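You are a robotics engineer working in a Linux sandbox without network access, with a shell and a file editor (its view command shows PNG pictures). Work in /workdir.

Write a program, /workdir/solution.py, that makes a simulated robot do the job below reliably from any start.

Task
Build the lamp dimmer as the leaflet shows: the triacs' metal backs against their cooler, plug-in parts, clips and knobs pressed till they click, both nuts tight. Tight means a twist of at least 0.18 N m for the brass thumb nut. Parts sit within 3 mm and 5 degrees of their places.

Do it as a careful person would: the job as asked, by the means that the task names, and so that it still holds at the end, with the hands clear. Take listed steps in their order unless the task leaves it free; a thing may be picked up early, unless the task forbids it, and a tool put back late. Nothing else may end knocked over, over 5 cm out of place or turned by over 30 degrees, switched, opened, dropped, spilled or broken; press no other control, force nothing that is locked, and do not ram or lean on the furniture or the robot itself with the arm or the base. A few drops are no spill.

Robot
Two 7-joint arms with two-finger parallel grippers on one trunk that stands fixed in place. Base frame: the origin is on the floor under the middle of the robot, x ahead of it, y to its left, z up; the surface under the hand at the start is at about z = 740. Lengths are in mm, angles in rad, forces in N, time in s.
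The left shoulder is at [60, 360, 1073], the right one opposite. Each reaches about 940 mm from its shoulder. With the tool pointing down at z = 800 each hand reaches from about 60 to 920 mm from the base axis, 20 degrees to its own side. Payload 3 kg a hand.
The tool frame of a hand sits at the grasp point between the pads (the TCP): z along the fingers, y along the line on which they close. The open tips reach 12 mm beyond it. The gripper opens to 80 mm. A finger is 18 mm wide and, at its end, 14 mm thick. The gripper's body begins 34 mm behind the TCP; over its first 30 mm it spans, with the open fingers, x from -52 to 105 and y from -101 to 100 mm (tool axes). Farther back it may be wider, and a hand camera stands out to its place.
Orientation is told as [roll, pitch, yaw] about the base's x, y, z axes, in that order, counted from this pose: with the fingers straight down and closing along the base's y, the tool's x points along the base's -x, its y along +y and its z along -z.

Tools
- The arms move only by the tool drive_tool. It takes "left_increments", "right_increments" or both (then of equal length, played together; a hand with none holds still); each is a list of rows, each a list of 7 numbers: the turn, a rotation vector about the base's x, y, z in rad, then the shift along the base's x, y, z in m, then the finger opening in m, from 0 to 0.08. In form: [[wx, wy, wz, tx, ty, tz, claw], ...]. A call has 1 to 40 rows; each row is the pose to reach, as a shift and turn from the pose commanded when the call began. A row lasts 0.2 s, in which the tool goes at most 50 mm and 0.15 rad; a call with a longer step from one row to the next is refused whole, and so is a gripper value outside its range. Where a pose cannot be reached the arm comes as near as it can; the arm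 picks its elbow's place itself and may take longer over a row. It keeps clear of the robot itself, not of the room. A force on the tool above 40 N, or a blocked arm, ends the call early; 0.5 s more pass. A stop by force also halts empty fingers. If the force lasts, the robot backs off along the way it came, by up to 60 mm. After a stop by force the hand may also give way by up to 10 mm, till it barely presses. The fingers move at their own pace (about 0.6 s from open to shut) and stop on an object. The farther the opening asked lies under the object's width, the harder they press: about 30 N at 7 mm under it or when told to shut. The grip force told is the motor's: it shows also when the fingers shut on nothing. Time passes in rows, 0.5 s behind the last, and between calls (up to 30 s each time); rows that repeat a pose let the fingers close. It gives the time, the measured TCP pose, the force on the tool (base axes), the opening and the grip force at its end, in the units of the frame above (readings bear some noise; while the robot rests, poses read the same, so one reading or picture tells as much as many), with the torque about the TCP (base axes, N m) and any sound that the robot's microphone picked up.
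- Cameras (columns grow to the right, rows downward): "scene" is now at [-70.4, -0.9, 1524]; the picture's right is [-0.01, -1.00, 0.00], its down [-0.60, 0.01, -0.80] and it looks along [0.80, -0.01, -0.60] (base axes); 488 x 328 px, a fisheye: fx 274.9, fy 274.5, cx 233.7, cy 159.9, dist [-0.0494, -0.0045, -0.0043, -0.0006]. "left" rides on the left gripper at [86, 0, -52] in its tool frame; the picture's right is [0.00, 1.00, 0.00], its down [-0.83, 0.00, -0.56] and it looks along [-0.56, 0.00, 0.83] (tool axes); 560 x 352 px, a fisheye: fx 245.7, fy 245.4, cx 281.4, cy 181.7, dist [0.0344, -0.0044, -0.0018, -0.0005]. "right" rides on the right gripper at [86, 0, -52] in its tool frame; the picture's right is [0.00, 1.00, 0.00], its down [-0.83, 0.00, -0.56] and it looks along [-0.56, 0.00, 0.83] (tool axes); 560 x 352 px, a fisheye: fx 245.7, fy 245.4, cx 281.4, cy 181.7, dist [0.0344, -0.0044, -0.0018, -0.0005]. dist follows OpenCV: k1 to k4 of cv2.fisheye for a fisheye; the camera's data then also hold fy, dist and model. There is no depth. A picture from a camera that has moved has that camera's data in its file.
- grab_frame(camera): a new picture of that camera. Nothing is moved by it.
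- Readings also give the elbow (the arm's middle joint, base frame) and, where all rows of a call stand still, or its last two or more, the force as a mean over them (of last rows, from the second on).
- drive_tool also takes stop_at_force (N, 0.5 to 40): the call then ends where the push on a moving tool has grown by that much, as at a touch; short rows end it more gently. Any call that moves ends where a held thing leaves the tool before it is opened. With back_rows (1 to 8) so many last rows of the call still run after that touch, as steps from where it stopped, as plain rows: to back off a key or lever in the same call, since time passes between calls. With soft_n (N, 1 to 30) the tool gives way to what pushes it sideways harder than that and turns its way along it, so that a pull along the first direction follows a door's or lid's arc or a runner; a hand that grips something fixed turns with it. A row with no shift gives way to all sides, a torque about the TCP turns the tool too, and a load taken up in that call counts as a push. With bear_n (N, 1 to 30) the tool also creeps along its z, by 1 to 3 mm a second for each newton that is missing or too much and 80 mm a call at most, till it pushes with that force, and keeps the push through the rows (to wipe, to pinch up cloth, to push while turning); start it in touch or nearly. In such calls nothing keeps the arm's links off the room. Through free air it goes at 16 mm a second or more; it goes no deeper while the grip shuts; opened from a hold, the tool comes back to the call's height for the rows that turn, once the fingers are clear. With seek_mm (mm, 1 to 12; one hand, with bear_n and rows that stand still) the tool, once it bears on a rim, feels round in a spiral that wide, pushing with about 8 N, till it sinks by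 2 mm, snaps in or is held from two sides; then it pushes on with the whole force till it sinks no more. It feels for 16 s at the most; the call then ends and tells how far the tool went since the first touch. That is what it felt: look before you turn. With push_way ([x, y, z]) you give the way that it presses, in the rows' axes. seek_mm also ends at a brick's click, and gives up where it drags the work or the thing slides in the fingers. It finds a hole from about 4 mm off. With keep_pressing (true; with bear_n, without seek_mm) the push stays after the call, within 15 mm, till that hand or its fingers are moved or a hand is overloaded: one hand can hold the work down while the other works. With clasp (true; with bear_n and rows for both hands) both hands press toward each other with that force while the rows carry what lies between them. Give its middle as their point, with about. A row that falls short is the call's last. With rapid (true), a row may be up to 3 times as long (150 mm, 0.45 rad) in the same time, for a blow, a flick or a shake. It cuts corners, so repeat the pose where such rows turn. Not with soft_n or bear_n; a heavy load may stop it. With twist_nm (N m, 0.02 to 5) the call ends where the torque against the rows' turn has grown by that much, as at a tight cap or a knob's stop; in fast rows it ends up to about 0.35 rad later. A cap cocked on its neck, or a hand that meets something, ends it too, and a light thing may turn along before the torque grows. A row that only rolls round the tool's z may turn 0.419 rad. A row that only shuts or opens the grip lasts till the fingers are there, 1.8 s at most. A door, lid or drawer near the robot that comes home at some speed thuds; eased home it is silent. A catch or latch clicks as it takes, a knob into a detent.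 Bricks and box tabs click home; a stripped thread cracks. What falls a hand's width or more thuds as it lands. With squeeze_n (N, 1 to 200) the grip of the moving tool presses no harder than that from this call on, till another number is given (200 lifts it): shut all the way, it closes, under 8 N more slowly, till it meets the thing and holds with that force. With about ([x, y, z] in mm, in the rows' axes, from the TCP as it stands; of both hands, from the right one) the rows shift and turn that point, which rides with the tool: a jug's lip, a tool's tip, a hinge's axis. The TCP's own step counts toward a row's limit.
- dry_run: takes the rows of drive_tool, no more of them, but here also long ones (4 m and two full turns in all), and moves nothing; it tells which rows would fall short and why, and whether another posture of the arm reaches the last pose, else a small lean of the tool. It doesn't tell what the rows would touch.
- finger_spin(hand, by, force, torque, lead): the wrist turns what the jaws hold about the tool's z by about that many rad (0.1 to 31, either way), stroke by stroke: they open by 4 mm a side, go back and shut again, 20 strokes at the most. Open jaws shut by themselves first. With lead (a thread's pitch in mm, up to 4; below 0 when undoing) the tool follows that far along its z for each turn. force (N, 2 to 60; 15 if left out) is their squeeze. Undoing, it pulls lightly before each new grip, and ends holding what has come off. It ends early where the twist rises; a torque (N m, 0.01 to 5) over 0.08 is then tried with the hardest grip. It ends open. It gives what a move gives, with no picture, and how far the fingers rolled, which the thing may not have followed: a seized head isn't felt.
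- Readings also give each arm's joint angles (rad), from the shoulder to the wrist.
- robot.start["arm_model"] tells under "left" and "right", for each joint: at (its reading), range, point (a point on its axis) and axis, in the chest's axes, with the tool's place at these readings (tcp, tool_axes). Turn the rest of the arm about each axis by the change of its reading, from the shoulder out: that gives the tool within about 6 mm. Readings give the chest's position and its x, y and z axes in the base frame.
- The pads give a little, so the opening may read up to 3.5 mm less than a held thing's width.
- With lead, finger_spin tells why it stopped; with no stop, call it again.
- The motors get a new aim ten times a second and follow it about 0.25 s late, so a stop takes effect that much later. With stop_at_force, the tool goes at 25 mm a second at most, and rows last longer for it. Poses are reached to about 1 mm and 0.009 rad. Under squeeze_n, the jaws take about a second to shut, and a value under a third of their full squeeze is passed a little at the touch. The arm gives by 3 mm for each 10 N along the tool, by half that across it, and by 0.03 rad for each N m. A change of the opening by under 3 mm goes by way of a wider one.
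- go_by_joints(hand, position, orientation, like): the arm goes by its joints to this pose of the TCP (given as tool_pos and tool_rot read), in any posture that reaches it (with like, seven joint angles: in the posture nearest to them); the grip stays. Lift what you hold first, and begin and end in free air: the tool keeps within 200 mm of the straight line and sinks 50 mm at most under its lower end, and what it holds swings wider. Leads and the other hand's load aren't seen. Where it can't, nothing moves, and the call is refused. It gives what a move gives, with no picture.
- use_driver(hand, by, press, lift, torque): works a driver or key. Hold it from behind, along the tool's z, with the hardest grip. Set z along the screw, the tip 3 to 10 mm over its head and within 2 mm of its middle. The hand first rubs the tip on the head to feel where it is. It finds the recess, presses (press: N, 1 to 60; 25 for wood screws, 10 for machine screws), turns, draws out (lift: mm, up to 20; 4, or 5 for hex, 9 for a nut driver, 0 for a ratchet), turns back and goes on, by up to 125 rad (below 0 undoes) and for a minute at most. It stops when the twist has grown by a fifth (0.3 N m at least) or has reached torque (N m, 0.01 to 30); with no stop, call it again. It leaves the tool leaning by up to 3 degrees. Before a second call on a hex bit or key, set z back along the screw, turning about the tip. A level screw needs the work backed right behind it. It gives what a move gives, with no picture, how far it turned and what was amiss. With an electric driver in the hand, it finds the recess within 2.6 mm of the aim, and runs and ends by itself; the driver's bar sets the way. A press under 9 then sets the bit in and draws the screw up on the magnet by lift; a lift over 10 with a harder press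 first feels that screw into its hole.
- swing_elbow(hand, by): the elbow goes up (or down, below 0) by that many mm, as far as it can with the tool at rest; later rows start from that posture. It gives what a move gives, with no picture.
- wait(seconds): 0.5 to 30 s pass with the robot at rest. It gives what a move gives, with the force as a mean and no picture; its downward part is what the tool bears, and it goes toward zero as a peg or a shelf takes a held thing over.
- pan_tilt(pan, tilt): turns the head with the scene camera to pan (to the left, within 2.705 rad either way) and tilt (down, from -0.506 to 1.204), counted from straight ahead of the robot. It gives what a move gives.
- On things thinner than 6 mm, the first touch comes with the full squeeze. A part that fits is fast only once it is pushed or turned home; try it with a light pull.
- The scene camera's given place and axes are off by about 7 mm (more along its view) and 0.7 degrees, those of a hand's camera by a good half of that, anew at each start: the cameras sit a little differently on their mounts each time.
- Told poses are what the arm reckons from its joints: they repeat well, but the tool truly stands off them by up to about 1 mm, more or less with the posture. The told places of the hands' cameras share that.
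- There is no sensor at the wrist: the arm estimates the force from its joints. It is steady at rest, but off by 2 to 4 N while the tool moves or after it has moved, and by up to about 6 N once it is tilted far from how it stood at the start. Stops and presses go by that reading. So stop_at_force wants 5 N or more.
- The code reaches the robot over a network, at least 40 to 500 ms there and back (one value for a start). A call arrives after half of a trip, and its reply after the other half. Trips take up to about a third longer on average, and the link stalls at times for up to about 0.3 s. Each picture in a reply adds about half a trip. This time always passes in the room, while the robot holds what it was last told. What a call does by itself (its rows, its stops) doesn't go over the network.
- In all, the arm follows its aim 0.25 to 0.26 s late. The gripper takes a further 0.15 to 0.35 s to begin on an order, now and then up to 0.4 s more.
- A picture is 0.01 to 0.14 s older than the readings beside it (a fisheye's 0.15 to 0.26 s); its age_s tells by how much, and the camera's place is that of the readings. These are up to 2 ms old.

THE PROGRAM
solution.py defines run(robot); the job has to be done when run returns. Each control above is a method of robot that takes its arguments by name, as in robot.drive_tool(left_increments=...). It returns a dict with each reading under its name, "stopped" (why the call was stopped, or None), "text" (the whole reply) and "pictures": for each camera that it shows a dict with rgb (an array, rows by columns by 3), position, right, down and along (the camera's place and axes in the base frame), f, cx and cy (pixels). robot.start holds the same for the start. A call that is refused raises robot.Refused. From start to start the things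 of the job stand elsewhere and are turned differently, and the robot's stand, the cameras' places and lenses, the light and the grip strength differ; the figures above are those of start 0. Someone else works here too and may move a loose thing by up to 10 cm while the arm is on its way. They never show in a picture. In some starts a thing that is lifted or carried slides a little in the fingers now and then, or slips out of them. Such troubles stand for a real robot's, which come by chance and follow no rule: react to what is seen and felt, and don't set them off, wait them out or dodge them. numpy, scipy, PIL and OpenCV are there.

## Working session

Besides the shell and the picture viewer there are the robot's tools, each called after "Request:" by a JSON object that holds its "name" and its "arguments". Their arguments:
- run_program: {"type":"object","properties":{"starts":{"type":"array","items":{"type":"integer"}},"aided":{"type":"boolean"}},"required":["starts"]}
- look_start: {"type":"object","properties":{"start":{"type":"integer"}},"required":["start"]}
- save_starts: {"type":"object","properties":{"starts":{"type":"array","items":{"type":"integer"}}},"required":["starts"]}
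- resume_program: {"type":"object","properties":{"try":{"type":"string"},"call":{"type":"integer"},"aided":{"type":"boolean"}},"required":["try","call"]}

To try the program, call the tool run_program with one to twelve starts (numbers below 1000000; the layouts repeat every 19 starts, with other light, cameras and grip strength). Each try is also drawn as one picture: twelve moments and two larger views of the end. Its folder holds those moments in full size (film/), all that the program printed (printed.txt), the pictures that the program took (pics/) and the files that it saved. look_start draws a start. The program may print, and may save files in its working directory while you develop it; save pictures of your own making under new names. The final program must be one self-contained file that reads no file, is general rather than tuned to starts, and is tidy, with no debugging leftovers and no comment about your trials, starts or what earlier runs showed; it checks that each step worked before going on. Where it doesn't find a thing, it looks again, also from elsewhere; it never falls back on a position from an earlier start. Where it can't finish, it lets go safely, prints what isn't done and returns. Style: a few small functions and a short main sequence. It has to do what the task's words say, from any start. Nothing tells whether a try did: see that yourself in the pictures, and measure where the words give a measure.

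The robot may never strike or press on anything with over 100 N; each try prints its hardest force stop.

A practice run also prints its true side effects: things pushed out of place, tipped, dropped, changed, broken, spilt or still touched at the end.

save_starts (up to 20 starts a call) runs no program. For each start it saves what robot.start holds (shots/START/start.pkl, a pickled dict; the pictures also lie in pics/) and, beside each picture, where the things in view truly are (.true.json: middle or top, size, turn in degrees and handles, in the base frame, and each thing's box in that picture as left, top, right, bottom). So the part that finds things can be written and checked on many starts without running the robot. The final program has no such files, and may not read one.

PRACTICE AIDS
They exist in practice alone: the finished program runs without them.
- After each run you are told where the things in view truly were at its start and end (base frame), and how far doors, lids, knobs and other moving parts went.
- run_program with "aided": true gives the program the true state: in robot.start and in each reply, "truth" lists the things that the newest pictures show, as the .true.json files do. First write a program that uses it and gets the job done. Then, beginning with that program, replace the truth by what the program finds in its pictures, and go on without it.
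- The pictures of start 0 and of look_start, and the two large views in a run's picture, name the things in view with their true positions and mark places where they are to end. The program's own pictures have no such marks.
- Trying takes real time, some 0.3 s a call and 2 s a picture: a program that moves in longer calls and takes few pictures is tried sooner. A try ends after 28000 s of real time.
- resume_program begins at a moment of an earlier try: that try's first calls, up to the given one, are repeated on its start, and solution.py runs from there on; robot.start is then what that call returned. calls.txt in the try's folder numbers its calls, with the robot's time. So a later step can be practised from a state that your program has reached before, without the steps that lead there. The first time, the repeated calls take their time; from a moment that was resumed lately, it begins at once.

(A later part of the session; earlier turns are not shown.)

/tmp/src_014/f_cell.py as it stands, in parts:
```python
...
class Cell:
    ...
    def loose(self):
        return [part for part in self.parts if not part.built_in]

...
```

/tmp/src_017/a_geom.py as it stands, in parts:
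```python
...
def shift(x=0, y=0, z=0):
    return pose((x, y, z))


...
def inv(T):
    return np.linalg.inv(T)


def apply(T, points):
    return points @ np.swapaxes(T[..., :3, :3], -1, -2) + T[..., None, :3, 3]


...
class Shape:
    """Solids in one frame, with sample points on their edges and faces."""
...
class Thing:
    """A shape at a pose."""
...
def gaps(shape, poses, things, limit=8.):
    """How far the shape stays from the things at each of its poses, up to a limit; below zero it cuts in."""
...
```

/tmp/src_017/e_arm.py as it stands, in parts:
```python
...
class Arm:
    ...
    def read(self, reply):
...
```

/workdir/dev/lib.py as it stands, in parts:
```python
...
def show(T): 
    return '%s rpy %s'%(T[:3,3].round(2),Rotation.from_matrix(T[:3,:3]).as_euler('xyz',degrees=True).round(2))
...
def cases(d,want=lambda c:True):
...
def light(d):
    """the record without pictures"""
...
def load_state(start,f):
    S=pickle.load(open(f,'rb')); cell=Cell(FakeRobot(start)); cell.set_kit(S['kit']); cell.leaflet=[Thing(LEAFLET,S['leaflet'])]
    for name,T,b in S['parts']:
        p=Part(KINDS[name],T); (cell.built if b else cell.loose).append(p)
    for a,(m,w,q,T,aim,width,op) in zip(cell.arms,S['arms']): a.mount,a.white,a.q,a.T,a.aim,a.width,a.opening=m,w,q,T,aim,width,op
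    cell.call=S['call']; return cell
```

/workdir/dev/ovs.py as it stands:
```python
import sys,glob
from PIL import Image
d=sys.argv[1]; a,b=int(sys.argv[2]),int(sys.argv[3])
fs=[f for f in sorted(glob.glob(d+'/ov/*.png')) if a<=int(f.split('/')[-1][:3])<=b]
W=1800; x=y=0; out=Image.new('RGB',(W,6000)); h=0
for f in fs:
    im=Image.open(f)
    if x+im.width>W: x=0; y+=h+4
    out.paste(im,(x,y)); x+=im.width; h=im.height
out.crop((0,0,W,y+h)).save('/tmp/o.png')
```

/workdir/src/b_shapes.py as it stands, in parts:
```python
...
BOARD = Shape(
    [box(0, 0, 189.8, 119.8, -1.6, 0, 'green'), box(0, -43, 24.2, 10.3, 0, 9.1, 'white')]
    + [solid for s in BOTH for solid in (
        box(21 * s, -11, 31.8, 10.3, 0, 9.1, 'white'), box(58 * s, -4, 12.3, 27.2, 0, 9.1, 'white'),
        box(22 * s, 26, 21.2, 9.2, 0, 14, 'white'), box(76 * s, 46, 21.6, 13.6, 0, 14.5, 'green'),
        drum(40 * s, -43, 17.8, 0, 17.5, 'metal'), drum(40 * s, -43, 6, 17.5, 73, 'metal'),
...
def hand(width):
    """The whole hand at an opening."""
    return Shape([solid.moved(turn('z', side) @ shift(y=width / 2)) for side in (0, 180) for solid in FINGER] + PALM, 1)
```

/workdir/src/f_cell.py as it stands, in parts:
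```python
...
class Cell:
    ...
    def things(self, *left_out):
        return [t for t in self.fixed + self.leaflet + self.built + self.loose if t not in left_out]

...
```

Request:
{"name": "run_program", "arguments": {"starts": [53,25,26,19,22,28,31], "aided": true}}

```text
start 53: the program ran to its end; ended at 2148 s after 1040 calls; force stops 0; side effects: none; picture: runs/017_start53/film.png
truly, at the start (base frame, mm): dimmer board middle [846.0, -261.0, 795.0], turned 104.0 degrees; triac cooler middle [699.0, -289.0, 771.0], turned 80.0 degrees; dimmer cover middle [882.0, 315.0, 793.0], turned 97.0 degrees; power triac middle [640.0, -145.0, 766.0], turned -90.0 degrees; power triac middle [640.0, -190.0, 766.0], turned -90.0 degrees; spring clip middle [735.0, -142.0, 761.0], turned -34.0 degrees; spring clip middle [741.0, -184.0, 761.0], turned 45.0 degrees; ring choke middle [774.0, 166.0, 755.0], turned 164.0 degrees; ring choke middle [687.0, 399.0, 754.0], turned -96.0 degrees; mains capacitor middle [632.0, 56.0, 753.0], turned 112.0 degrees; mains capacitor middle [750.0, 256.0, 753.0], turned -116.0 degrees; plug-in fuse middle [879.0, 156.0, 753.0], turned -73.0 degrees; brass thumb nut middle [644.0, -283.0, 755.0], turned -124.0 degrees; brass thumb nut middle [611.0, -409.0, 747.0], turned 175.0 degrees; dimmer knob middle [708.0, 212.0, 756.0], turned 160.0 degrees; dimmer knob middle [705.0, 257.0, 756.0], turned 167.0 degrees
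truly, at the end (base frame, mm): dimmer board middle [755.0, 16.0, 805.0], turned -90.0 degrees; triac cooler middle [796.0, 16.0, 784.0], turned -90.0 degrees; dimmer cover middle [755.0, 16.0, 806.0], turned -90.0 degrees; power triac middle [781.0, -6.0, 789.0], turned -89.0 degrees; spring clip middle [783.0, -6.0, 805.0], turned -89.0 degrees; spring clip middle [783.0, 38.0, 805.0], turned 89.0 degrees; ring choke middle [751.0, -42.0, 790.0], turned 90.0 degrees; ring choke middle [751.0, 74.0, 790.0], turned -90.0 degrees; mains capacitor middle [744.0, 36.0, 785.0], turned -90.0 degrees; mains capacitor middle [744.0, -5.0, 785.0], turned 90.0 degrees; plug-in fuse middle [712.0, 16.0, 784.0], turned -90.0 degrees; brass thumb nut middle [755.0, -69.0, 834.0], turned -125.0 degrees; brass thumb nut middle [754.0, 101.0, 834.0], turned 175.0 degrees; dimmer knob middle [712.0, 56.0, 838.0], turned 53.0 degrees; dimmer knob middle [712.0, -24.0, 838.0], turned 103.0 degrees
Starting again with the choke: the choke has slid too far in the fingers
Starting again with the choke: the choke cannot be pressed home
Starting again with the fuse: the fuse had no room to be taken
Starting again with the nut: the nut had no room to be taken
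cpu 186 s, 307 MB

start 25: the program ran to its end; ended at 2220 s after 1131 calls; force stops 0; side effects: none; picture: runs/017_start25/film.png
truly, at the start (base frame, mm): dimmer board middle [775.0, -195.0, 795.0], turned -90.0 degrees; triac cooler middle [668.0, -306.0, 760.0], turned 46.0 degrees; dimmer cover middle [783.0, 269.0, 794.0], turned -1.0 degrees; power triac middle [590.0, -95.0, 766.0], turned -90.0 degrees; power triac middle [590.0, -140.0, 766.0], turned -90.0 degrees; spring clip middle [609.0, -35.0, 761.0], turned -152.0 degrees; spring clip middle [633.0, -160.0, 761.0], turned 76.0 degrees; ring choke middle [539.0, -22.0, 747.0], turned -91.0 degrees; ring choke middle [816.0, 152.0, 755.0], turned -28.0 degrees; mains capacitor middle [626.0, 348.0, 753.0], turned -78.0 degrees; mains capacitor middle [557.0, 395.0, 753.0], turned 58.0 degrees; plug-in fuse middle [661.0, 450.0, 751.0], turned -103.0 degrees; brass thumb nut middle [590.0, -200.0, 755.0], turned 90.0 degrees; brass thumb nut middle [541.0, -231.0, 747.0], turned -90.0 degrees; dimmer knob middle [653.0, 225.0, 756.0], turned -90.0 degrees; dimmer knob middle [632.0, 303.0, 756.0], turned 77.0 degrees
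truly, at the end (base frame, mm): dimmer board middle [705.0, 65.0, 805.0], turned -90.0 degrees; triac cooler middle [747.0, 65.0, 784.0], turned -90.0 degrees; dimmer cover middle [705.0, 66.0, 806.0], turned -90.0 degrees; power triac middle [731.0, 43.0, 789.0], turned -90.0 degrees; spring clip middle [733.0, 43.0, 805.0], turned -90.0 degrees; spring clip middle [733.0, 87.0, 805.0], turned 93.0 degrees; ring choke middle [701.0, 7.0, 790.0], turned 90.0 degrees; ring choke middle [702.0, 123.0, 791.0], turned 90.0 degrees; mains capacitor middle [694.0, 86.0, 785.0], turned -90.0 degrees; mains capacitor middle [694.0, 44.0, 785.0], turned 90.0 degrees; plug-in fuse middle [662.0, 65.0, 785.0], turned -90.0 degrees; brass thumb nut middle [705.0, -19.0, 834.0], turned 73.0 degrees; brass thumb nut middle [705.0, 151.0, 834.0], turned -116.0 degrees; dimmer knob middle [662.0, 105.0, 838.0], turned -130.0 degrees; dimmer knob middle [662.0, 25.0, 838.0], turned 6.0 degrees
Starting again with the choke: the choke had no room to be taken
Starting again with the choke: the choke had no room to be taken
Starting again with the choke: the choke had no room to be taken
Starting again with the choke: the choke had no room to be taken
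Starting again with the choke: the choke had no room to be taken
Starting again with the choke: the choke had no room to be taken
Starting again with the choke: the choke had no room to be taken
Starting again with the fuse: the fuse had no room to be taken
cpu 279 s, 336 MB

start 26: the program ran to its end; ended at 2360 s after 1212 calls; force stops 0; side effects: none; picture: runs/017_start26/film.png
truly, at the start (base frame, mm): dimmer board middle [863.0, -246.0, 791.0], turned -9.0 degrees; triac cooler middle [679.0, -200.0, 760.0], turned 108.0 degrees; dimmer cover middle [818.0, 328.0, 794.0], turned 179.0 degrees; power triac middle [590.0, -95.0, 766.0], turned -90.0 degrees; power triac middle [590.0, -140.0, 766.0], turned -90.0 degrees; spring clip middle [617.0, -87.0, 761.0], turned -90.0 degrees; spring clip middle [650.0, -140.0, 763.0], turned -90.0 degrees; ring choke middle [701.0, 437.0, 755.0], turned -90.0 degrees; ring choke middle [529.0, 106.0, 747.0], turned 57.0 degrees; mains capacitor middle [824.0, 219.0, 753.0], turned -96.0 degrees; mains capacitor middle [548.0, 253.0, 751.0], turned 148.0 degrees; plug-in fuse middle [548.0, 429.0, 750.0], turned 20.0 degrees; brass thumb nut middle [520.0, -273.0, 747.0], turned 74.0 degrees; brass thumb nut middle [659.0, -380.0, 747.0], turned 56.0 degrees; dimmer knob middle [749.0, 216.0, 756.0], turned 131.0 degrees; dimmer knob middle [648.0, 240.0, 756.0], turned 125.0 degrees
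truly, at the end (base frame, mm): dimmer board middle [705.0, 66.0, 805.0], turned -90.0 degrees; triac cooler middle [746.0, 66.0, 784.0], turned -90.0 degrees; dimmer cover middle [704.0, 66.0, 806.0], turned -91.0 degrees; power triac middle [731.0, 88.0, 789.0], turned -90.0 degrees; spring clip middle [733.0, 44.0, 805.0], turned -87.0 degrees; spring clip middle [733.0, 88.0, 805.0], turned -89.0 degrees; ring choke middle [701.0, 124.0, 791.0], turned 90.0 degrees; ring choke middle [701.0, 8.0, 790.0], turned -90.0 degrees; mains capacitor middle [694.0, 87.0, 785.0], turned -90.0 degrees; mains capacitor middle [694.0, 45.0, 785.0], turned 90.0 degrees; plug-in fuse middle [662.0, 66.0, 784.0], turned -90.0 degrees; brass thumb nut middle [704.0, -19.0, 834.0], turned 5.0 degrees; brass thumb nut middle [704.0, 151.0, 834.0], turned 33.0 degrees; dimmer knob middle [662.0, 26.0, 838.0], turned 124.0 degrees; dimmer knob middle [662.0, 106.0, 838.0], turned 44.0 degrees
Starting again with the board: the hand met something on its way to the board
Starting again with the board: the hand met something on its way to the board
Starting again with the board: the hand met something on its way to the board
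Starting again with the board: the hand met something on its way to the board
Starting again with the board: the hand met something on its way to the board
Starting again with the board: the hand met something on its way to the board
Starting again with the board: the hand met something on its way to the board
Starting again with the board: the hand met something on its way to the board
Starting again with the board: the board had no room to be taken
Starting again with the choke: the choke had no room to be taken
Starting again with the choke: the choke had no room to be taken
Starting again with the nut: the nut had no room to be taken
cpu 273 s, 312 MB

start 19: the program ran to its end; ended at 1751 s after 967 calls; force stops 0; side effects: none; picture: runs/017_start19/film.png
truly, at the start (base frame, mm): dimmer board middle [826.0, -248.0, 795.0], turned -62.0 degrees; triac cooler middle [663.0, -257.0, 760.0], turned 5.0 degrees; dimmer cover middle [842.0, 322.0, 794.0], turned 176.0 degrees; power triac middle [590.0, -145.0, 766.0], turned -90.0 degrees; power triac middle [590.0, -190.0, 766.0], turned -90.0 degrees; spring clip middle [625.0, -113.0, 761.0], turned 64.0 degrees; spring clip middle [672.0, -184.0, 761.0], turned -136.0 degrees; ring choke middle [810.0, -66.0, 755.0], turned -47.0 degrees; ring choke middle [558.0, 356.0, 755.0], turned -94.0 degrees; mains capacitor middle [566.0, 307.0, 753.0], turned 152.0 degrees; mains capacitor middle [597.0, 107.0, 753.0], turned -104.0 degrees; plug-in fuse middle [604.0, 380.0, 753.0], turned -115.0 degrees; brass thumb nut middle [566.0, -258.0, 755.0], turned -105.0 degrees; brass thumb nut middle [574.0, -374.0, 749.0], turned 111.0 degrees; dimmer knob middle [653.0, 175.0,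 756.0], turned -90.0 degrees; dimmer knob middle [621.0, 260.0, 756.0], turned -13.0 degrees
truly, at the end (base frame, mm): dimmer board middle [706.0, 15.0, 805.0], turned -90.0 degrees; triac cooler middle [747.0, 16.0, 784.0], turned -90.0 degrees; dimmer cover middle [706.0, 17.0, 806.0], turned -90.0 degrees; power triac middle [732.0, -6.0, 789.0], turned -90.0 degrees; power triac middle [732.0, 38.0, 789.0], turned -90.0 degrees; spring clip middle [733.0, -6.0, 805.0], turned 88.0 degrees; spring clip middle [734.0, 38.0, 805.0], turned -91.0 degrees; ring choke middle [702.0, -43.0, 790.0], turned -90.0 degrees; ring choke middle [702.0, 73.0, 790.0], turned 90.0 degrees; mains capacitor middle [695.0, -5.0, 785.0], turned -90.0 degrees; mains capacitor middle [695.0, 36.0, 785.0], turned 90.0 degrees; plug-in fuse middle [663.0, 16.0, 785.0], turned -90.0 degrees; brass thumb nut middle [705.0, -69.0, 834.0], turned -108.0 degrees; brass thumb nut middle [705.0, 101.0, 834.0], turned 19.0 degrees; dimmer knob middle [663.0, 55.0, 838.0], turned 1.0 degrees; dimmer knob middle [663.0, -25.0, 838.0], turned -34.0 degrees
Starting again with the cooler: the cooler is not where it was
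Starting again with the choke: the choke had no room to be taken
Starting again with the choke: the choke had no room to be taken
Starting again with the choke: the choke had no room to be taken
cpu 177 s, 310 MB

start 22: the program ran to its end; ended at 2282 s after 1160 calls; force stops 1, the hardest at 40 N; side effects: none; picture: runs/017_start22/film.png
truly, at the start (base frame, mm): dimmer board middle [653.0, -254.0, 795.0], turned 36.0 degrees; triac cooler middle [501.0, -240.0, 771.0], turned -90.0 degrees; dimmer cover middle [644.0, 398.0, 794.0], turned 119.0 degrees; power triac middle [440.0, -95.0, 766.0], turned -90.0 degrees; power triac middle [440.0, -140.0, 766.0], turned -90.0 degrees; spring clip middle [518.0, -70.0, 761.0], turned 111.0 degrees; spring clip middle [520.0, -142.0, 761.0], turned -81.0 degrees; ring choke middle [459.0, 150.0, 755.0], turned -4.0 degrees; ring choke middle [405.0, 43.0, 754.0], turned -5.0 degrees; mains capacitor middle [431.0, 363.0, 757.0], turned 172.0 degrees; mains capacitor middle [371.0, 109.0, 745.0], turned 179.0 degrees; plug-in fuse middle [422.0, 156.0, 753.0], turned 170.0 degrees; brass thumb nut middle [393.0, -263.0, 749.0], turned -42.0 degrees; brass thumb nut middle [463.0, -325.0, 749.0], turned 158.0 degrees; dimmer knob middle [612.0, 217.0, 756.0], turned -150.0 degrees; dimmer knob middle [503.0, 285.0, 756.0], turned -90.0 degrees
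truly, at the end (base frame, mm): dimmer board middle [555.0, 64.0, 805.0], turned -90.0 degrees; triac cooler middle [596.0, 64.0, 784.0], turned -90.0 degrees; dimmer cover middle [555.0, 64.0, 806.0], turned -90.0 degrees; power triac middle [581.0, 42.0, 789.0], turned -90.0 degrees; power triac middle [580.0, 86.0, 789.0], turned -89.0 degrees; spring clip middle [583.0, 42.0, 805.0], turned 90.0 degrees; spring clip middle [583.0, 86.0, 805.0], turned -89.0 degrees; ring choke middle [551.0, 6.0, 790.0], turned -90.0 degrees; ring choke middle [551.0, 122.0, 790.0], turned -90.0 degrees; mains capacitor middle [544.0, 43.0, 785.0], turned 90.0 degrees; mains capacitor middle [544.0, 85.0, 785.0], turned -90.0 degrees; plug-in fuse middle [512.0, 64.0, 784.0], turned 90.0 degrees; brass thumb nut middle [555.0, -20.0, 834.0], turned -9.0 degrees; brass thumb nut middle [554.0, 150.0, 834.0], turned 96.0 degrees; dimmer knob middle [511.0, 104.0, 838.0], turned 5.0 degrees; dimmer knob middle [512.0, 24.0, 838.0], turned -171.0 degrees
Starting again with the clip: the clip is not where it was
Starting again with the choke: the fingers did not close on the choke as planned
Starting again with the choke: the choke had no room to be taken
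Starting again with the choke: the left arm did not get there: stopped (left hand): the held thing left the tool; the commanded pose is now the measured one
Starting again with the choke: the choke had no room to be taken
Starting again with the capacitor: the right arm did not get there: stopped (left hand): the held thing left the tool; the commanded pose is now the measured one
Starting again with the nut: the left arm did not get there: stopped (left hand): the held thing left the tool; the commanded pose is now the measured one
cpu 192 s, 361 MB

start 28: the program ran to its end; ended at 1962 s after 865 calls; force stops 0; side effects: none; picture: runs/017_start28/film.png
truly, at the start (base frame, mm): dimmer board middle [765.0, -329.0, 792.0], turned -169.0 degrees; triac cooler middle [573.0, -262.0, 760.0], turned -113.0 degrees; dimmer cover middle [717.0, 351.0, 794.0], turned 109.0 degrees; power triac middle [540.0, -145.0, 766.0], turned -90.0 degrees; power triac middle [540.0, -190.0, 766.0], turned -90.0 degrees; spring clip middle [573.0, -123.0, 761.0], turned 162.0 degrees; spring clip middle [600.0, -190.0, 763.0], turned -90.0 degrees; ring choke middle [553.0, 349.0, 769.0], turned -94.0 degrees; ring choke middle [755.0, 81.0, 755.0], turned -11.0 degrees; mains capacitor middle [568.0, 426.0, 745.0], turned 82.0 degrees; mains capacitor middle [504.0, 272.0, 753.0], turned 38.0 degrees; plug-in fuse middle [529.0, 428.0, 745.0], turned 159.0 degrees; brass thumb nut middle [506.0, -246.0, 755.0], turned 9.0 degrees; brass thumb nut middle [499.0, -398.0, 747.0], turned 130.0 degrees; dimmer knob middle [608.0, 162.0, 756.0], turned 31.0 degrees; dimmer knob middle [571.0, 261.0, 756.0], turned -72.0 degrees
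truly, at the end (base frame, mm): dimmer board middle [654.0, 15.0, 805.0], turned -90.0 degrees; triac cooler middle [696.0, 15.0, 784.0], turned -90.0 degrees; dimmer cover middle [654.0, 15.0, 806.0], turned -90.0 degrees; power triac middle [680.0, -7.0, 789.0], turned -90.0 degrees; power triac middle [680.0, 37.0, 789.0], turned -90.0 degrees; spring clip middle [682.0, -7.0, 805.0], turned 91.0 degrees; spring clip middle [683.0, 37.0, 805.0], turned -89.0 degrees; ring choke middle [650.0, -43.0, 790.0], turned -90.0 degrees; ring choke middle [651.0, 73.0, 791.0], turned 90.0 degrees; mains capacitor middle [643.0, -6.0, 785.0], turned 90.0 degrees; mains capacitor middle [643.0, 36.0, 785.0], turned 90.0 degrees; plug-in fuse middle [611.0, 15.0, 784.0], turned -90.0 degrees; brass thumb nut middle [655.0, -70.0, 834.0], turned -17.0 degrees; brass thumb nut middle [655.0, 100.0, 834.0], turned 106.0 degrees; dimmer knob middle [612.0, 55.0, 838.0], turned -21.0 degrees; dimmer knob middle [611.0, -25.0, 838.0], turned -95.0 degrees
Starting again with the clip: the left arm did not get there: it fell short
Starting again with the capacitor: the capacitor had no room to be taken
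cpu 130 s, 310 MB

start 31: the program ran to its end; ended at 2394 s after 1058 calls; force stops 0; side effects: none; picture: runs/017_start31/film.png
truly, at the start (base frame, mm): dimmer board middle [761.0, -344.0, 791.0], turned 102.0 degrees; triac cooler middle [651.0, -290.0, 771.0], turned -90.0 degrees; dimmer cover middle [780.0, 270.0, 794.0], turned 100.0 degrees; power triac middle [590.0, -145.0, 766.0], turned -90.0 degrees; power triac middle [590.0, -190.0, 766.0], turned -90.0 degrees; spring clip middle [697.0, -171.0, 761.0], turned 134.0 degrees; spring clip middle [664.0, -194.0, 761.0], turned 148.0 degrees; ring choke middle [550.0, 130.0, 752.0], turned 0.0 degrees; ring choke middle [591.0, 407.0, 759.0], turned -22.0 degrees; mains capacitor middle [644.0, 380.0, 753.0], turned -114.0 degrees; mains capacitor middle [673.0, 303.0, 753.0], turned -87.0 degrees; plug-in fuse middle [533.0, 92.0, 745.0], turned 9.0 degrees; brass thumb nut middle [546.0, -252.0, 749.0], turned 42.0 degrees; brass thumb nut middle [527.0, -349.0, 747.0], turned -129.0 degrees; dimmer knob middle [634.0, 162.0, 756.0], turned -155.0 degrees; dimmer knob middle [630.0, 283.0, 756.0], turned -78.0 degrees
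truly, at the end (base frame, mm): dimmer board middle [705.0, 15.0, 805.0], turned -90.0 degrees; triac cooler middle [746.0, 15.0, 784.0], turned -90.0 degrees; dimmer cover middle [705.0, 14.0, 806.0], turned -90.0 degrees; power triac middle [731.0, 37.0, 789.0], turned -90.0 degrees; spring clip middle [733.0, -7.0, 805.0], turned 91.0 degrees; spring clip middle [733.0, 37.0, 805.0], turned -92.0 degrees; ring choke middle [701.0, -43.0, 790.0], turned -90.0 degrees; ring choke middle [701.0, 73.0, 790.0], turned -90.0 degrees; mains capacitor middle [694.0, 36.0, 785.0], turned 90.0 degrees; mains capacitor middle [694.0, -7.0, 785.0], turned 90.0 degrees; plug-in fuse middle [662.0, 15.0, 785.0], turned 90.0 degrees; brass thumb nut middle [705.0, -70.0, 834.0], turned 38.0 degrees; brass thumb nut middle [706.0, 100.0, 834.0], turned 177.0 degrees; dimmer knob middle [662.0, 55.0, 838.0], turned -76.0 degrees; dimmer knob middle [662.0, -25.0, 838.0], turned 83.0 degrees
Starting again with the choke: the choke had no room to be taken
Starting again with the choke: the choke had no room to be taken
Starting again with the choke: the choke was not carried on: stopped in row 6 (right hand): the held thing left the tool; the commanded pose is now the measured one
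Starting again with the capacitor: the capacitor had no room to be taken
Starting again with the capacitor: the capacitor had no room to be taken
Starting again with the capacitor: the capacitor had no room to be taken
Starting again with the nut: the right arm did not get there: stopped (right hand): the held thing left the tool; the commanded pose is now the measured one
cpu 196 s, 314 MB
```

```bash
cd /workdir; head -70 runs/017_start26/log.txt | cut -c1-170; python3 dev/ovs.py runs/017_start26 1 26
```

```text
[32] SURVEY boar(310,157) cool(264,-26) cove(-263,113) chok(-40,-175) chok(-370,-3) capa(-187,-156) nut(337,-184) nut(444,-46) capa(-153,119) fuse(-363,-156) knob(-174,-5
[32] BOARD [ t=43 ]
[36]    1 study board 2.5/0.78 [52967] true [1.0, -1.1, 2.1] tilt 8/9
[36]   NO PLAN
[36]   remedies 1.9:board
[39]    2 grasp board 2.3/0.76 moved 0.4 mm 0.3 deg true [1.2, -1.0, 1.8] tilt 8/9
[41]    3 grasp board 2.3/0.70 moved 0.3 mm 0.1 deg true [1.2, -0.9, 1.9] tilt 8/9
[42] TROUBLE the hand met something on its way to the board
[42]   grasp w 19.1 of 10 F [-0. -0. -1.] g 0
[42]   -- clear_hands
[52]    4 study board 2.3/0.76 [48632] true [0.9, -1.3, 1.9] tilt 8/8
[52]   NO PLAN
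[52]   remedies 2.0:board
[55]    5 grasp board 2.2/0.76 moved 0.2 mm 0.3 deg true [1.0, -1.1, 2.0] tilt 8/8
[57]    6 grasp board 2.1/0.67 moved 0.3 mm 0.2 deg true [0.8, -0.9, 1.9] tilt 8/9
[58] TROUBLE the hand met something on its way to the board
[58]   grasp w 19.1 of 10 F [0. 0. 1.] g 0
[58]   -- clear_hands
[68]    7 study board 2.4/0.77 [50990] true [1.0, -1.0, 1.2] tilt 8/8
[68]   NO PLAN
[68]   remedies 2.1:board
[71]    8 grasp board 2.2/0.77 moved 0.3 mm 0.1 deg true [1.0, -0.8, 1.3] tilt 8/8
[73]    9 grasp board 2.3/0.69 moved 0.1 mm 0.2 deg true [1.0, -0.9, 1.3] tilt 8/8
[74] TROUBLE the hand met something on its way to the board
[74]   grasp w 19.1 of 10 F [1. 0. 1.] g 0
[74]   -- clear_hands
[112] SURVEY cool(264,-25) cove(-262,113) nut(338,-184) capa(-187,-156) chok(-370,-4) chok(-40,-175) nut(444,-45) capa(-153,119) fuse(-362,-156) knob(-174,-56) knob(-150,
[144] SURVEY cool(264,-26) cove(-262,112) chok(-40,-175) capa(-187,-156) chok(-370,-3) nut(338,-184) capa(-153,118) fuse(-363,-156) nut(443,-46) knob(-174,-56) knob(-150,
[176] SURVEY boar(310,163) cool(264,-25) cove(-262,113) chok(-370,-3) capa(-153,119) nut(337,-184) capa(-187,-156) chok(-40,-175) fuse(-355,-153) nut(444,-45) knob(-174,-
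[180]    10 study board 2.5/0.71 [52976] true [1.4, -1.1, 1.0] tilt 8/8
[180]   NO PLAN
[180]   remedies 1.8:board
[183]    11 grasp board 2.4/0.75 moved 0.5 mm 0.4 deg true [1.6, -1.0, 1.4] tilt 8/8
[185]    12 grasp board 2.2/0.67 moved 0.2 mm 0.3 deg true [1.5, -0.9, 1.6] tilt 8/8
[186] TROUBLE the hand met something on its way to the board
[186]   grasp w 18.9 of 10 F [-0.  1.  0.] g 0
[186]   -- clear_hands
[196]    13 study board 2.4/0.78 [49831] true [1.0, -1.0, 2.0] tilt 8/8
[196]   NO PLAN
[196]   remedies 2.0:board
[199]    14 grasp board 2.3/0.77 moved 0.4 mm 0.2 deg true [1.2, -1.2, 1.7] tilt 8/8
[201]    15 grasp board 2.3/0.68 moved 0.2 mm 0.3 deg true [0.9, -1.1, 1.8] tilt 8/8
[202] TROUBLE the hand met something on its way to the board
[202]   grasp w 18.9 of 10 F [-1.  2. -0.] g 0
[202]   -- clear_hands
[212]    16 study board 2.4/0.77 [50138] true [0.5, -1.1, 1.9] tilt 8/8
[212]   NO PLAN
[212]   remedies 2.0:board
[215]    17 grasp board 2.2/0.77 moved 0.3 mm 0.1 deg true [0.8, -1.1, 1.9] tilt 8/8
[217]    18 grasp board 2.2/0.68 moved 0.4 mm 0.1 deg true [0.7, -0.8, 1.8] tilt 8/8
[218] TROUBLE the hand met something on its way to the board
[218]   grasp w 18.9 of 10 F [-0.  1.  1.] g 0
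[218]   -- clear_hands
[229]    19 study board 2.1/0.66 [41864] true [1.1, -1.2, 2.2] tilt 8/8
[229]   NO PLAN
[229]   remedies 2.2:board
[232]    20 grasp board 2.4/0.76 moved 0.6 mm 0.4 deg true [1.0, -0.7, 1.8] tilt 8/8
[234]    21 grasp board 2.1/0.67 moved 0.1 mm 0.3 deg true [1.0, -0.9, 1.9] tilt 8/8
[235] TROUBLE the hand met something on its way to the board
[235]   grasp w 18.9 of 10 F [-1.  2.  1.] g 0
[235]   -- clear_hands
[273] SURVEY boar(311,170) cool(264,-25) cove(-262,113) chok(-371,-4) capa(-187,-156) nut(337,-184) chok(-40,-175) nut(444,-45) capa(-153,119) fuse(-363,-156) knob(-174,-
[278]    22 study board 2.2/0.69 [41314] true [1.1, -1.4, 2.4] tilt 7/8
[278]   NO PLAN
[278]   remedies 2.0:board
[281]    23 grasp board 2.0/0.77 moved 1.0 mm 0.1 deg true [0.8, -0.5, 2.2] tilt 7/8
[283]    24 grasp board 2.3/0.69 moved 0.5 mm 0.1 deg true [0.8, -1.0, 1.9] tilt 7/8
[284] TROUBLE the hand met something on its way to the board
[284]   grasp w 19.3 of 10 F [-2.  2.  1.] g 0
[284]   -- clear_hands
```

View /tmp/o.png

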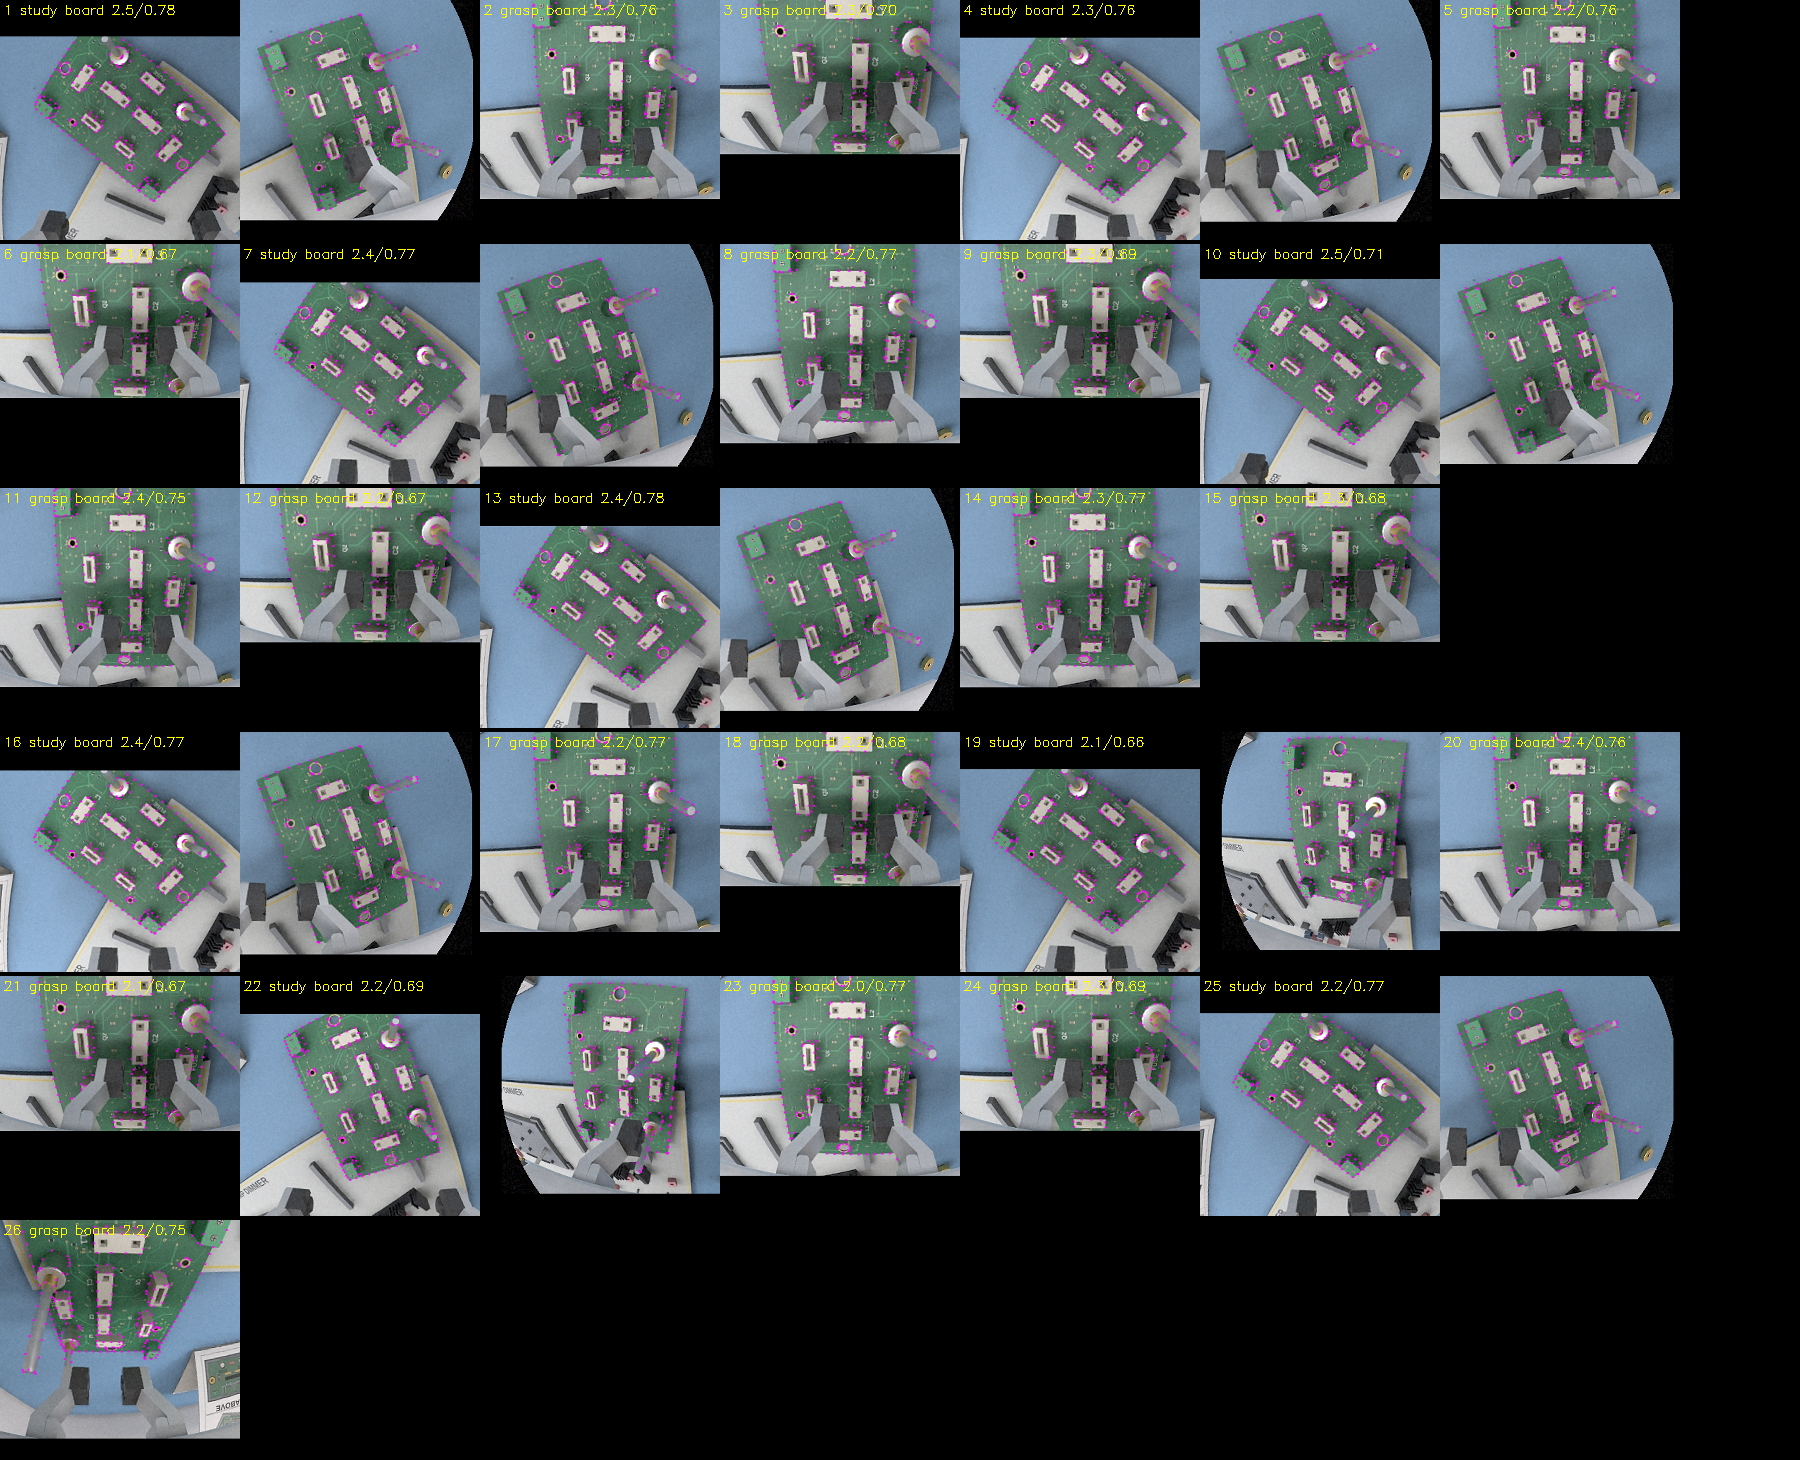

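```bash
cd /workdir; export OMP_NUM_THREADS=1 OPENBLAS_NUM_THREADS=1; sed -n 70,90p runs/017_start26/log.txt | cut -c1-170; cat > /tmp/t1.py <<'E'
exec(open('/workdir/dev/lib.py').read())
r='runs/017_start26'; start,L=light(r)
C={c['n']:c for c in cases(r,lambda c:c['what']=='track' and c['n'] in (3,6,9,12,24))}
cell=load_state(start,r+'/state_00.pkl'); a=cell.arms[1]
for n,call in ((3,42),(6,58),(9,74),(12,186),(24,284)):
    c=C[n]; B=c['result']
    name,kw,rep=L[call-1]; a.read(L[call-2][2]) if 'right_tool_pos' in L[call-2][2] else a.read(L[call-3][2]); T0=a.T; a.read(rep)
    row=kw['right_increments'][-1]
    goal=shift(*np.array(row[3:6])*1000)@T0
    print(n,name,rep['stopped'],'\n   at',show(inv(B)@a.T),'goal',show(inv(B)@goal),'q',a.q,a.force, 'tool',show(a.T))
    H=hand(19)
    for k,s in enumerate(H.solids):
        g=gaps(Shape([s],1),np.array([a.T,goal]),[Thing(BOARD,B)],30)
        if g.min()<8: print('     solid',k,g)
    print('   shafts in tool',apply(inv(a.T)@B,np.array([[-40,-43,73.],[40,-43,73]])).round(1).tolist(), 'others',gaps(H,np.array([a.T,goal]),cell.things(cell.loose[0]),50))
E
python3 /tmp/t1.py
```

```text
[284]   -- clear_hands
[294]    25 study board 2.2/0.77 [46463] true [1.1, -1.2, 1.4] tilt 7/8
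[294]   NO PLAN
[294]   remedies 2.8:board
[297]    26 grasp board 2.2/0.75 moved 1.1 mm 0.4 deg true [0.1, -0.7, 1.1] tilt 7/7
[299]    27 grasp board 1.5/0.73 moved 1.0 mm 0.5 deg true [0.2, -0.9, 1.3] tilt 7/7
[304]   grasp w 9.9 of 10 F [-2.  0.  1.] g 28
[305]   -- put_down
[308]     push 6 N went 13.0 of 33.0 off [ 115.5 -239.6   -9.6] F [0. 2. 1.] w 9.9 stop 
[310] TROUBLE the board had no room to be taken
[310]   -- clear_hands
[320]    28 study board 2.1/0.67 [45734] true [1.3, -0.4, 1.6] tilt 9/9
[320]   plan 2.7+2.7 right w10/19 tilt 6 [  2. -11.  15.] place tilt 10 [  2. -11.  15.]
[325]    29 grasp board 2.1/0.73 moved 0.6 mm 0.2 deg true [1.7, -0.9, 1.6] tilt 9/10
[327]    30 grasp board 1.9/0.71 moved 0.3 mm 0.2 deg true [1.3, -0.8, 1.4] tilt 9/10
[332]   grasp w 9.9 of 10 F [-2.  2.  1.] g 28
[335]    31 in_hand board 1.5/0.69 moved 0.2 mm 0.5 deg true [0.7, -0.7, 1.2] tilt 0/0
[340]    32 in_hand board 1.6/0.65 moved 0.9 mm 0.2 deg true [0.8, -0.9, 1.1] tilt 0/0
[345]    33 in_hand board 1.2/0.62 moved 0.4 mm 0.0 deg true [0.7, -0.8, 0.9] tilt 0/0
[349]     push 7 N went 72.6 of 75.1 off [-0.1  0.3  0.6] F [-1.  2.  2.] w 9.9 stop 
[349]   misfit [-0.1  0.3  0.6] 0.2 0.5882595625504337
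3 drive_tool stopped in row 2 (right hand): the force on the tool changed by as much as was asked; the commanded pose now lies on the row's line, as far along as the tool got 
   at [ 13.42 -11.09  15.27] rpy [-179.88  -20.03   -0.13] goal [ 15.5  -10.62   7.34] rpy [-179.88  -20.03   -0.13] q [ 0.11  1.24  0.04  0.92 -0.13  0.8  -2.78] [-0.5 -0.5 -0.6] tool [ 870.2 -257.6  766.9] rpy [-179.89  -11.4    -8.91]
     solid 0 [1.91 0.5 ]
     solid 1 [1.9  0.52]
     solid 2 [6.37 1.87]
     solid 4 [1.97 0.44]
     solid 5 [1.99 0.43]
     solid 6 [8.15 5.22]
     solid 8 [3.4 1.3]
   shafts in tool [[-30.3, 31.9, -72.6], [44.8, 31.8, -45.2]] others [9.42 6.67]
6 drive_tool stopped in row 2 (right hand): the force on the tool changed by as much as was asked; the commanded pose now lies on the row's line, as far along as the tool got 
   at [ 14.49 -10.45  15.08] rpy [179.99 -20.1   -0.11] goal [ 15.85 -10.82   7.37] rpy [-179.55  -20.1    -0.11] q [ 0.11  1.26  0.04  0.89 -0.13  0.81 -2.79] [0.4 0.5 0.9] tool [ 872.7 -257.1  766.5] rpy [180.   -11.52  -8.8 ]
     solid 0 [1.76 0.51]
     solid 1 [1.76 0.57]
     solid 2 [6.11 1.98]
     solid 4 [1.75 0.3 ]
     solid 5 [1.75 0.26]
     solid 6 [7.57 5.48]
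     solid 8 [4.16 1.5 ]
   shafts in tool [[-31.2, 32.7, -73.1], [43.9, 32.5, -45.6]] others [9.06 6.73]
9 drive_tool stopped in row 2 (right hand): the force on the tool changed by as much as was asked; the commanded pose now lies on the row's line, as far along as the tool got 
   at [ 14.67 -10.67  15.2 ] rpy [-179.88  -20.     -0.01] goal [ 15.66 -11.13   6.94] rpy [-179.82  -20.06   -0.01] q [ 0.11  1.27  0.04  0.87 -0.12  0.81 -2.79] [0.6 0.4 1.4] tool [ 874.8 -257.4  766.3] rpy [-179.89  -11.57   -8.63]
     solid 0 [1.84 0.9 ]
     solid 1 [1.83 0.93]
     solid 2 [6.37 1.6 ]
     solid 4 [1.9  0.82]
     solid 5 [1.92 0.8 ]
     solid 6 [7.58 5.46]
     solid 8 [4.55 1.26]
   shafts in tool [[-31.6, 32.2, -73.1], [43.6, 32.2, -45.7]] others [10.98  6.15]
12 drive_tool stopped in row 2 (right hand): the force on the tool changed by as much as was asked; the commanded pose now lies on the row's line, as far along as the tool got 
   at [ 15.38 -10.55  15.56] rpy [-179.68  -20.46   -0.25] goal [ 15.81 -10.79   7.45] rpy [-179.56  -20.23   -0.25] q [ 0.11  1.29  0.04  0.84 -0.13  0.81 -2.79] [-0.5  0.7  0.2] tool [ 878.1 -257.4  766.3] rpy [-179.71  -12.2    -8.91]
     solid 0 [2.14 0.4 ]
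     solid 1 [2.11 0.47]
     solid 2 [6.71 2.08]
     solid 4 [2.28 0.2 ]
     solid 5 [2.33 0.17]
     solid 6 [7.43 5.47]
     solid 8 [4.6  1.25]
   shafts in tool [[-31.7, 32.3, -73.3], [43.3, 32.1, -45.3]] others [14.23  6.26]
24 drive_tool stopped in row 2 (right hand): the force on the tool changed by as much as was asked; the commanded pose now lies on the row's line, as far along as the tool got 
   at [ 14.49 -10.58  15.28] rpy [-179.91  -19.95   -0.1 ] goal [ 15.39 -10.74   7.65] rpy [-179.91  -19.95   -0.1 ] q [ 0.13  1.34  0.    0.73 -0.08  0.87 -2.81] [-1.5  2.3  0.9] tool [ 884.1 -257.2  765.9] rpy [-179.89  -12.09   -8.69]
     solid 0 [1.94 0.19]
     solid 1 [1.93 0.2 ]
     solid 2 [6.19 1.91]
     solid 4 [1.98 0.15]
     solid 5 [1.99 0.14]
     solid 6 [7.58 5.49]
     solid 8 [4.47 1.5 ]
   shafts in tool [[-31.5, 32.4, -72.9], [43.7, 32.3, -45.6]] others [14.06  6.37]
```

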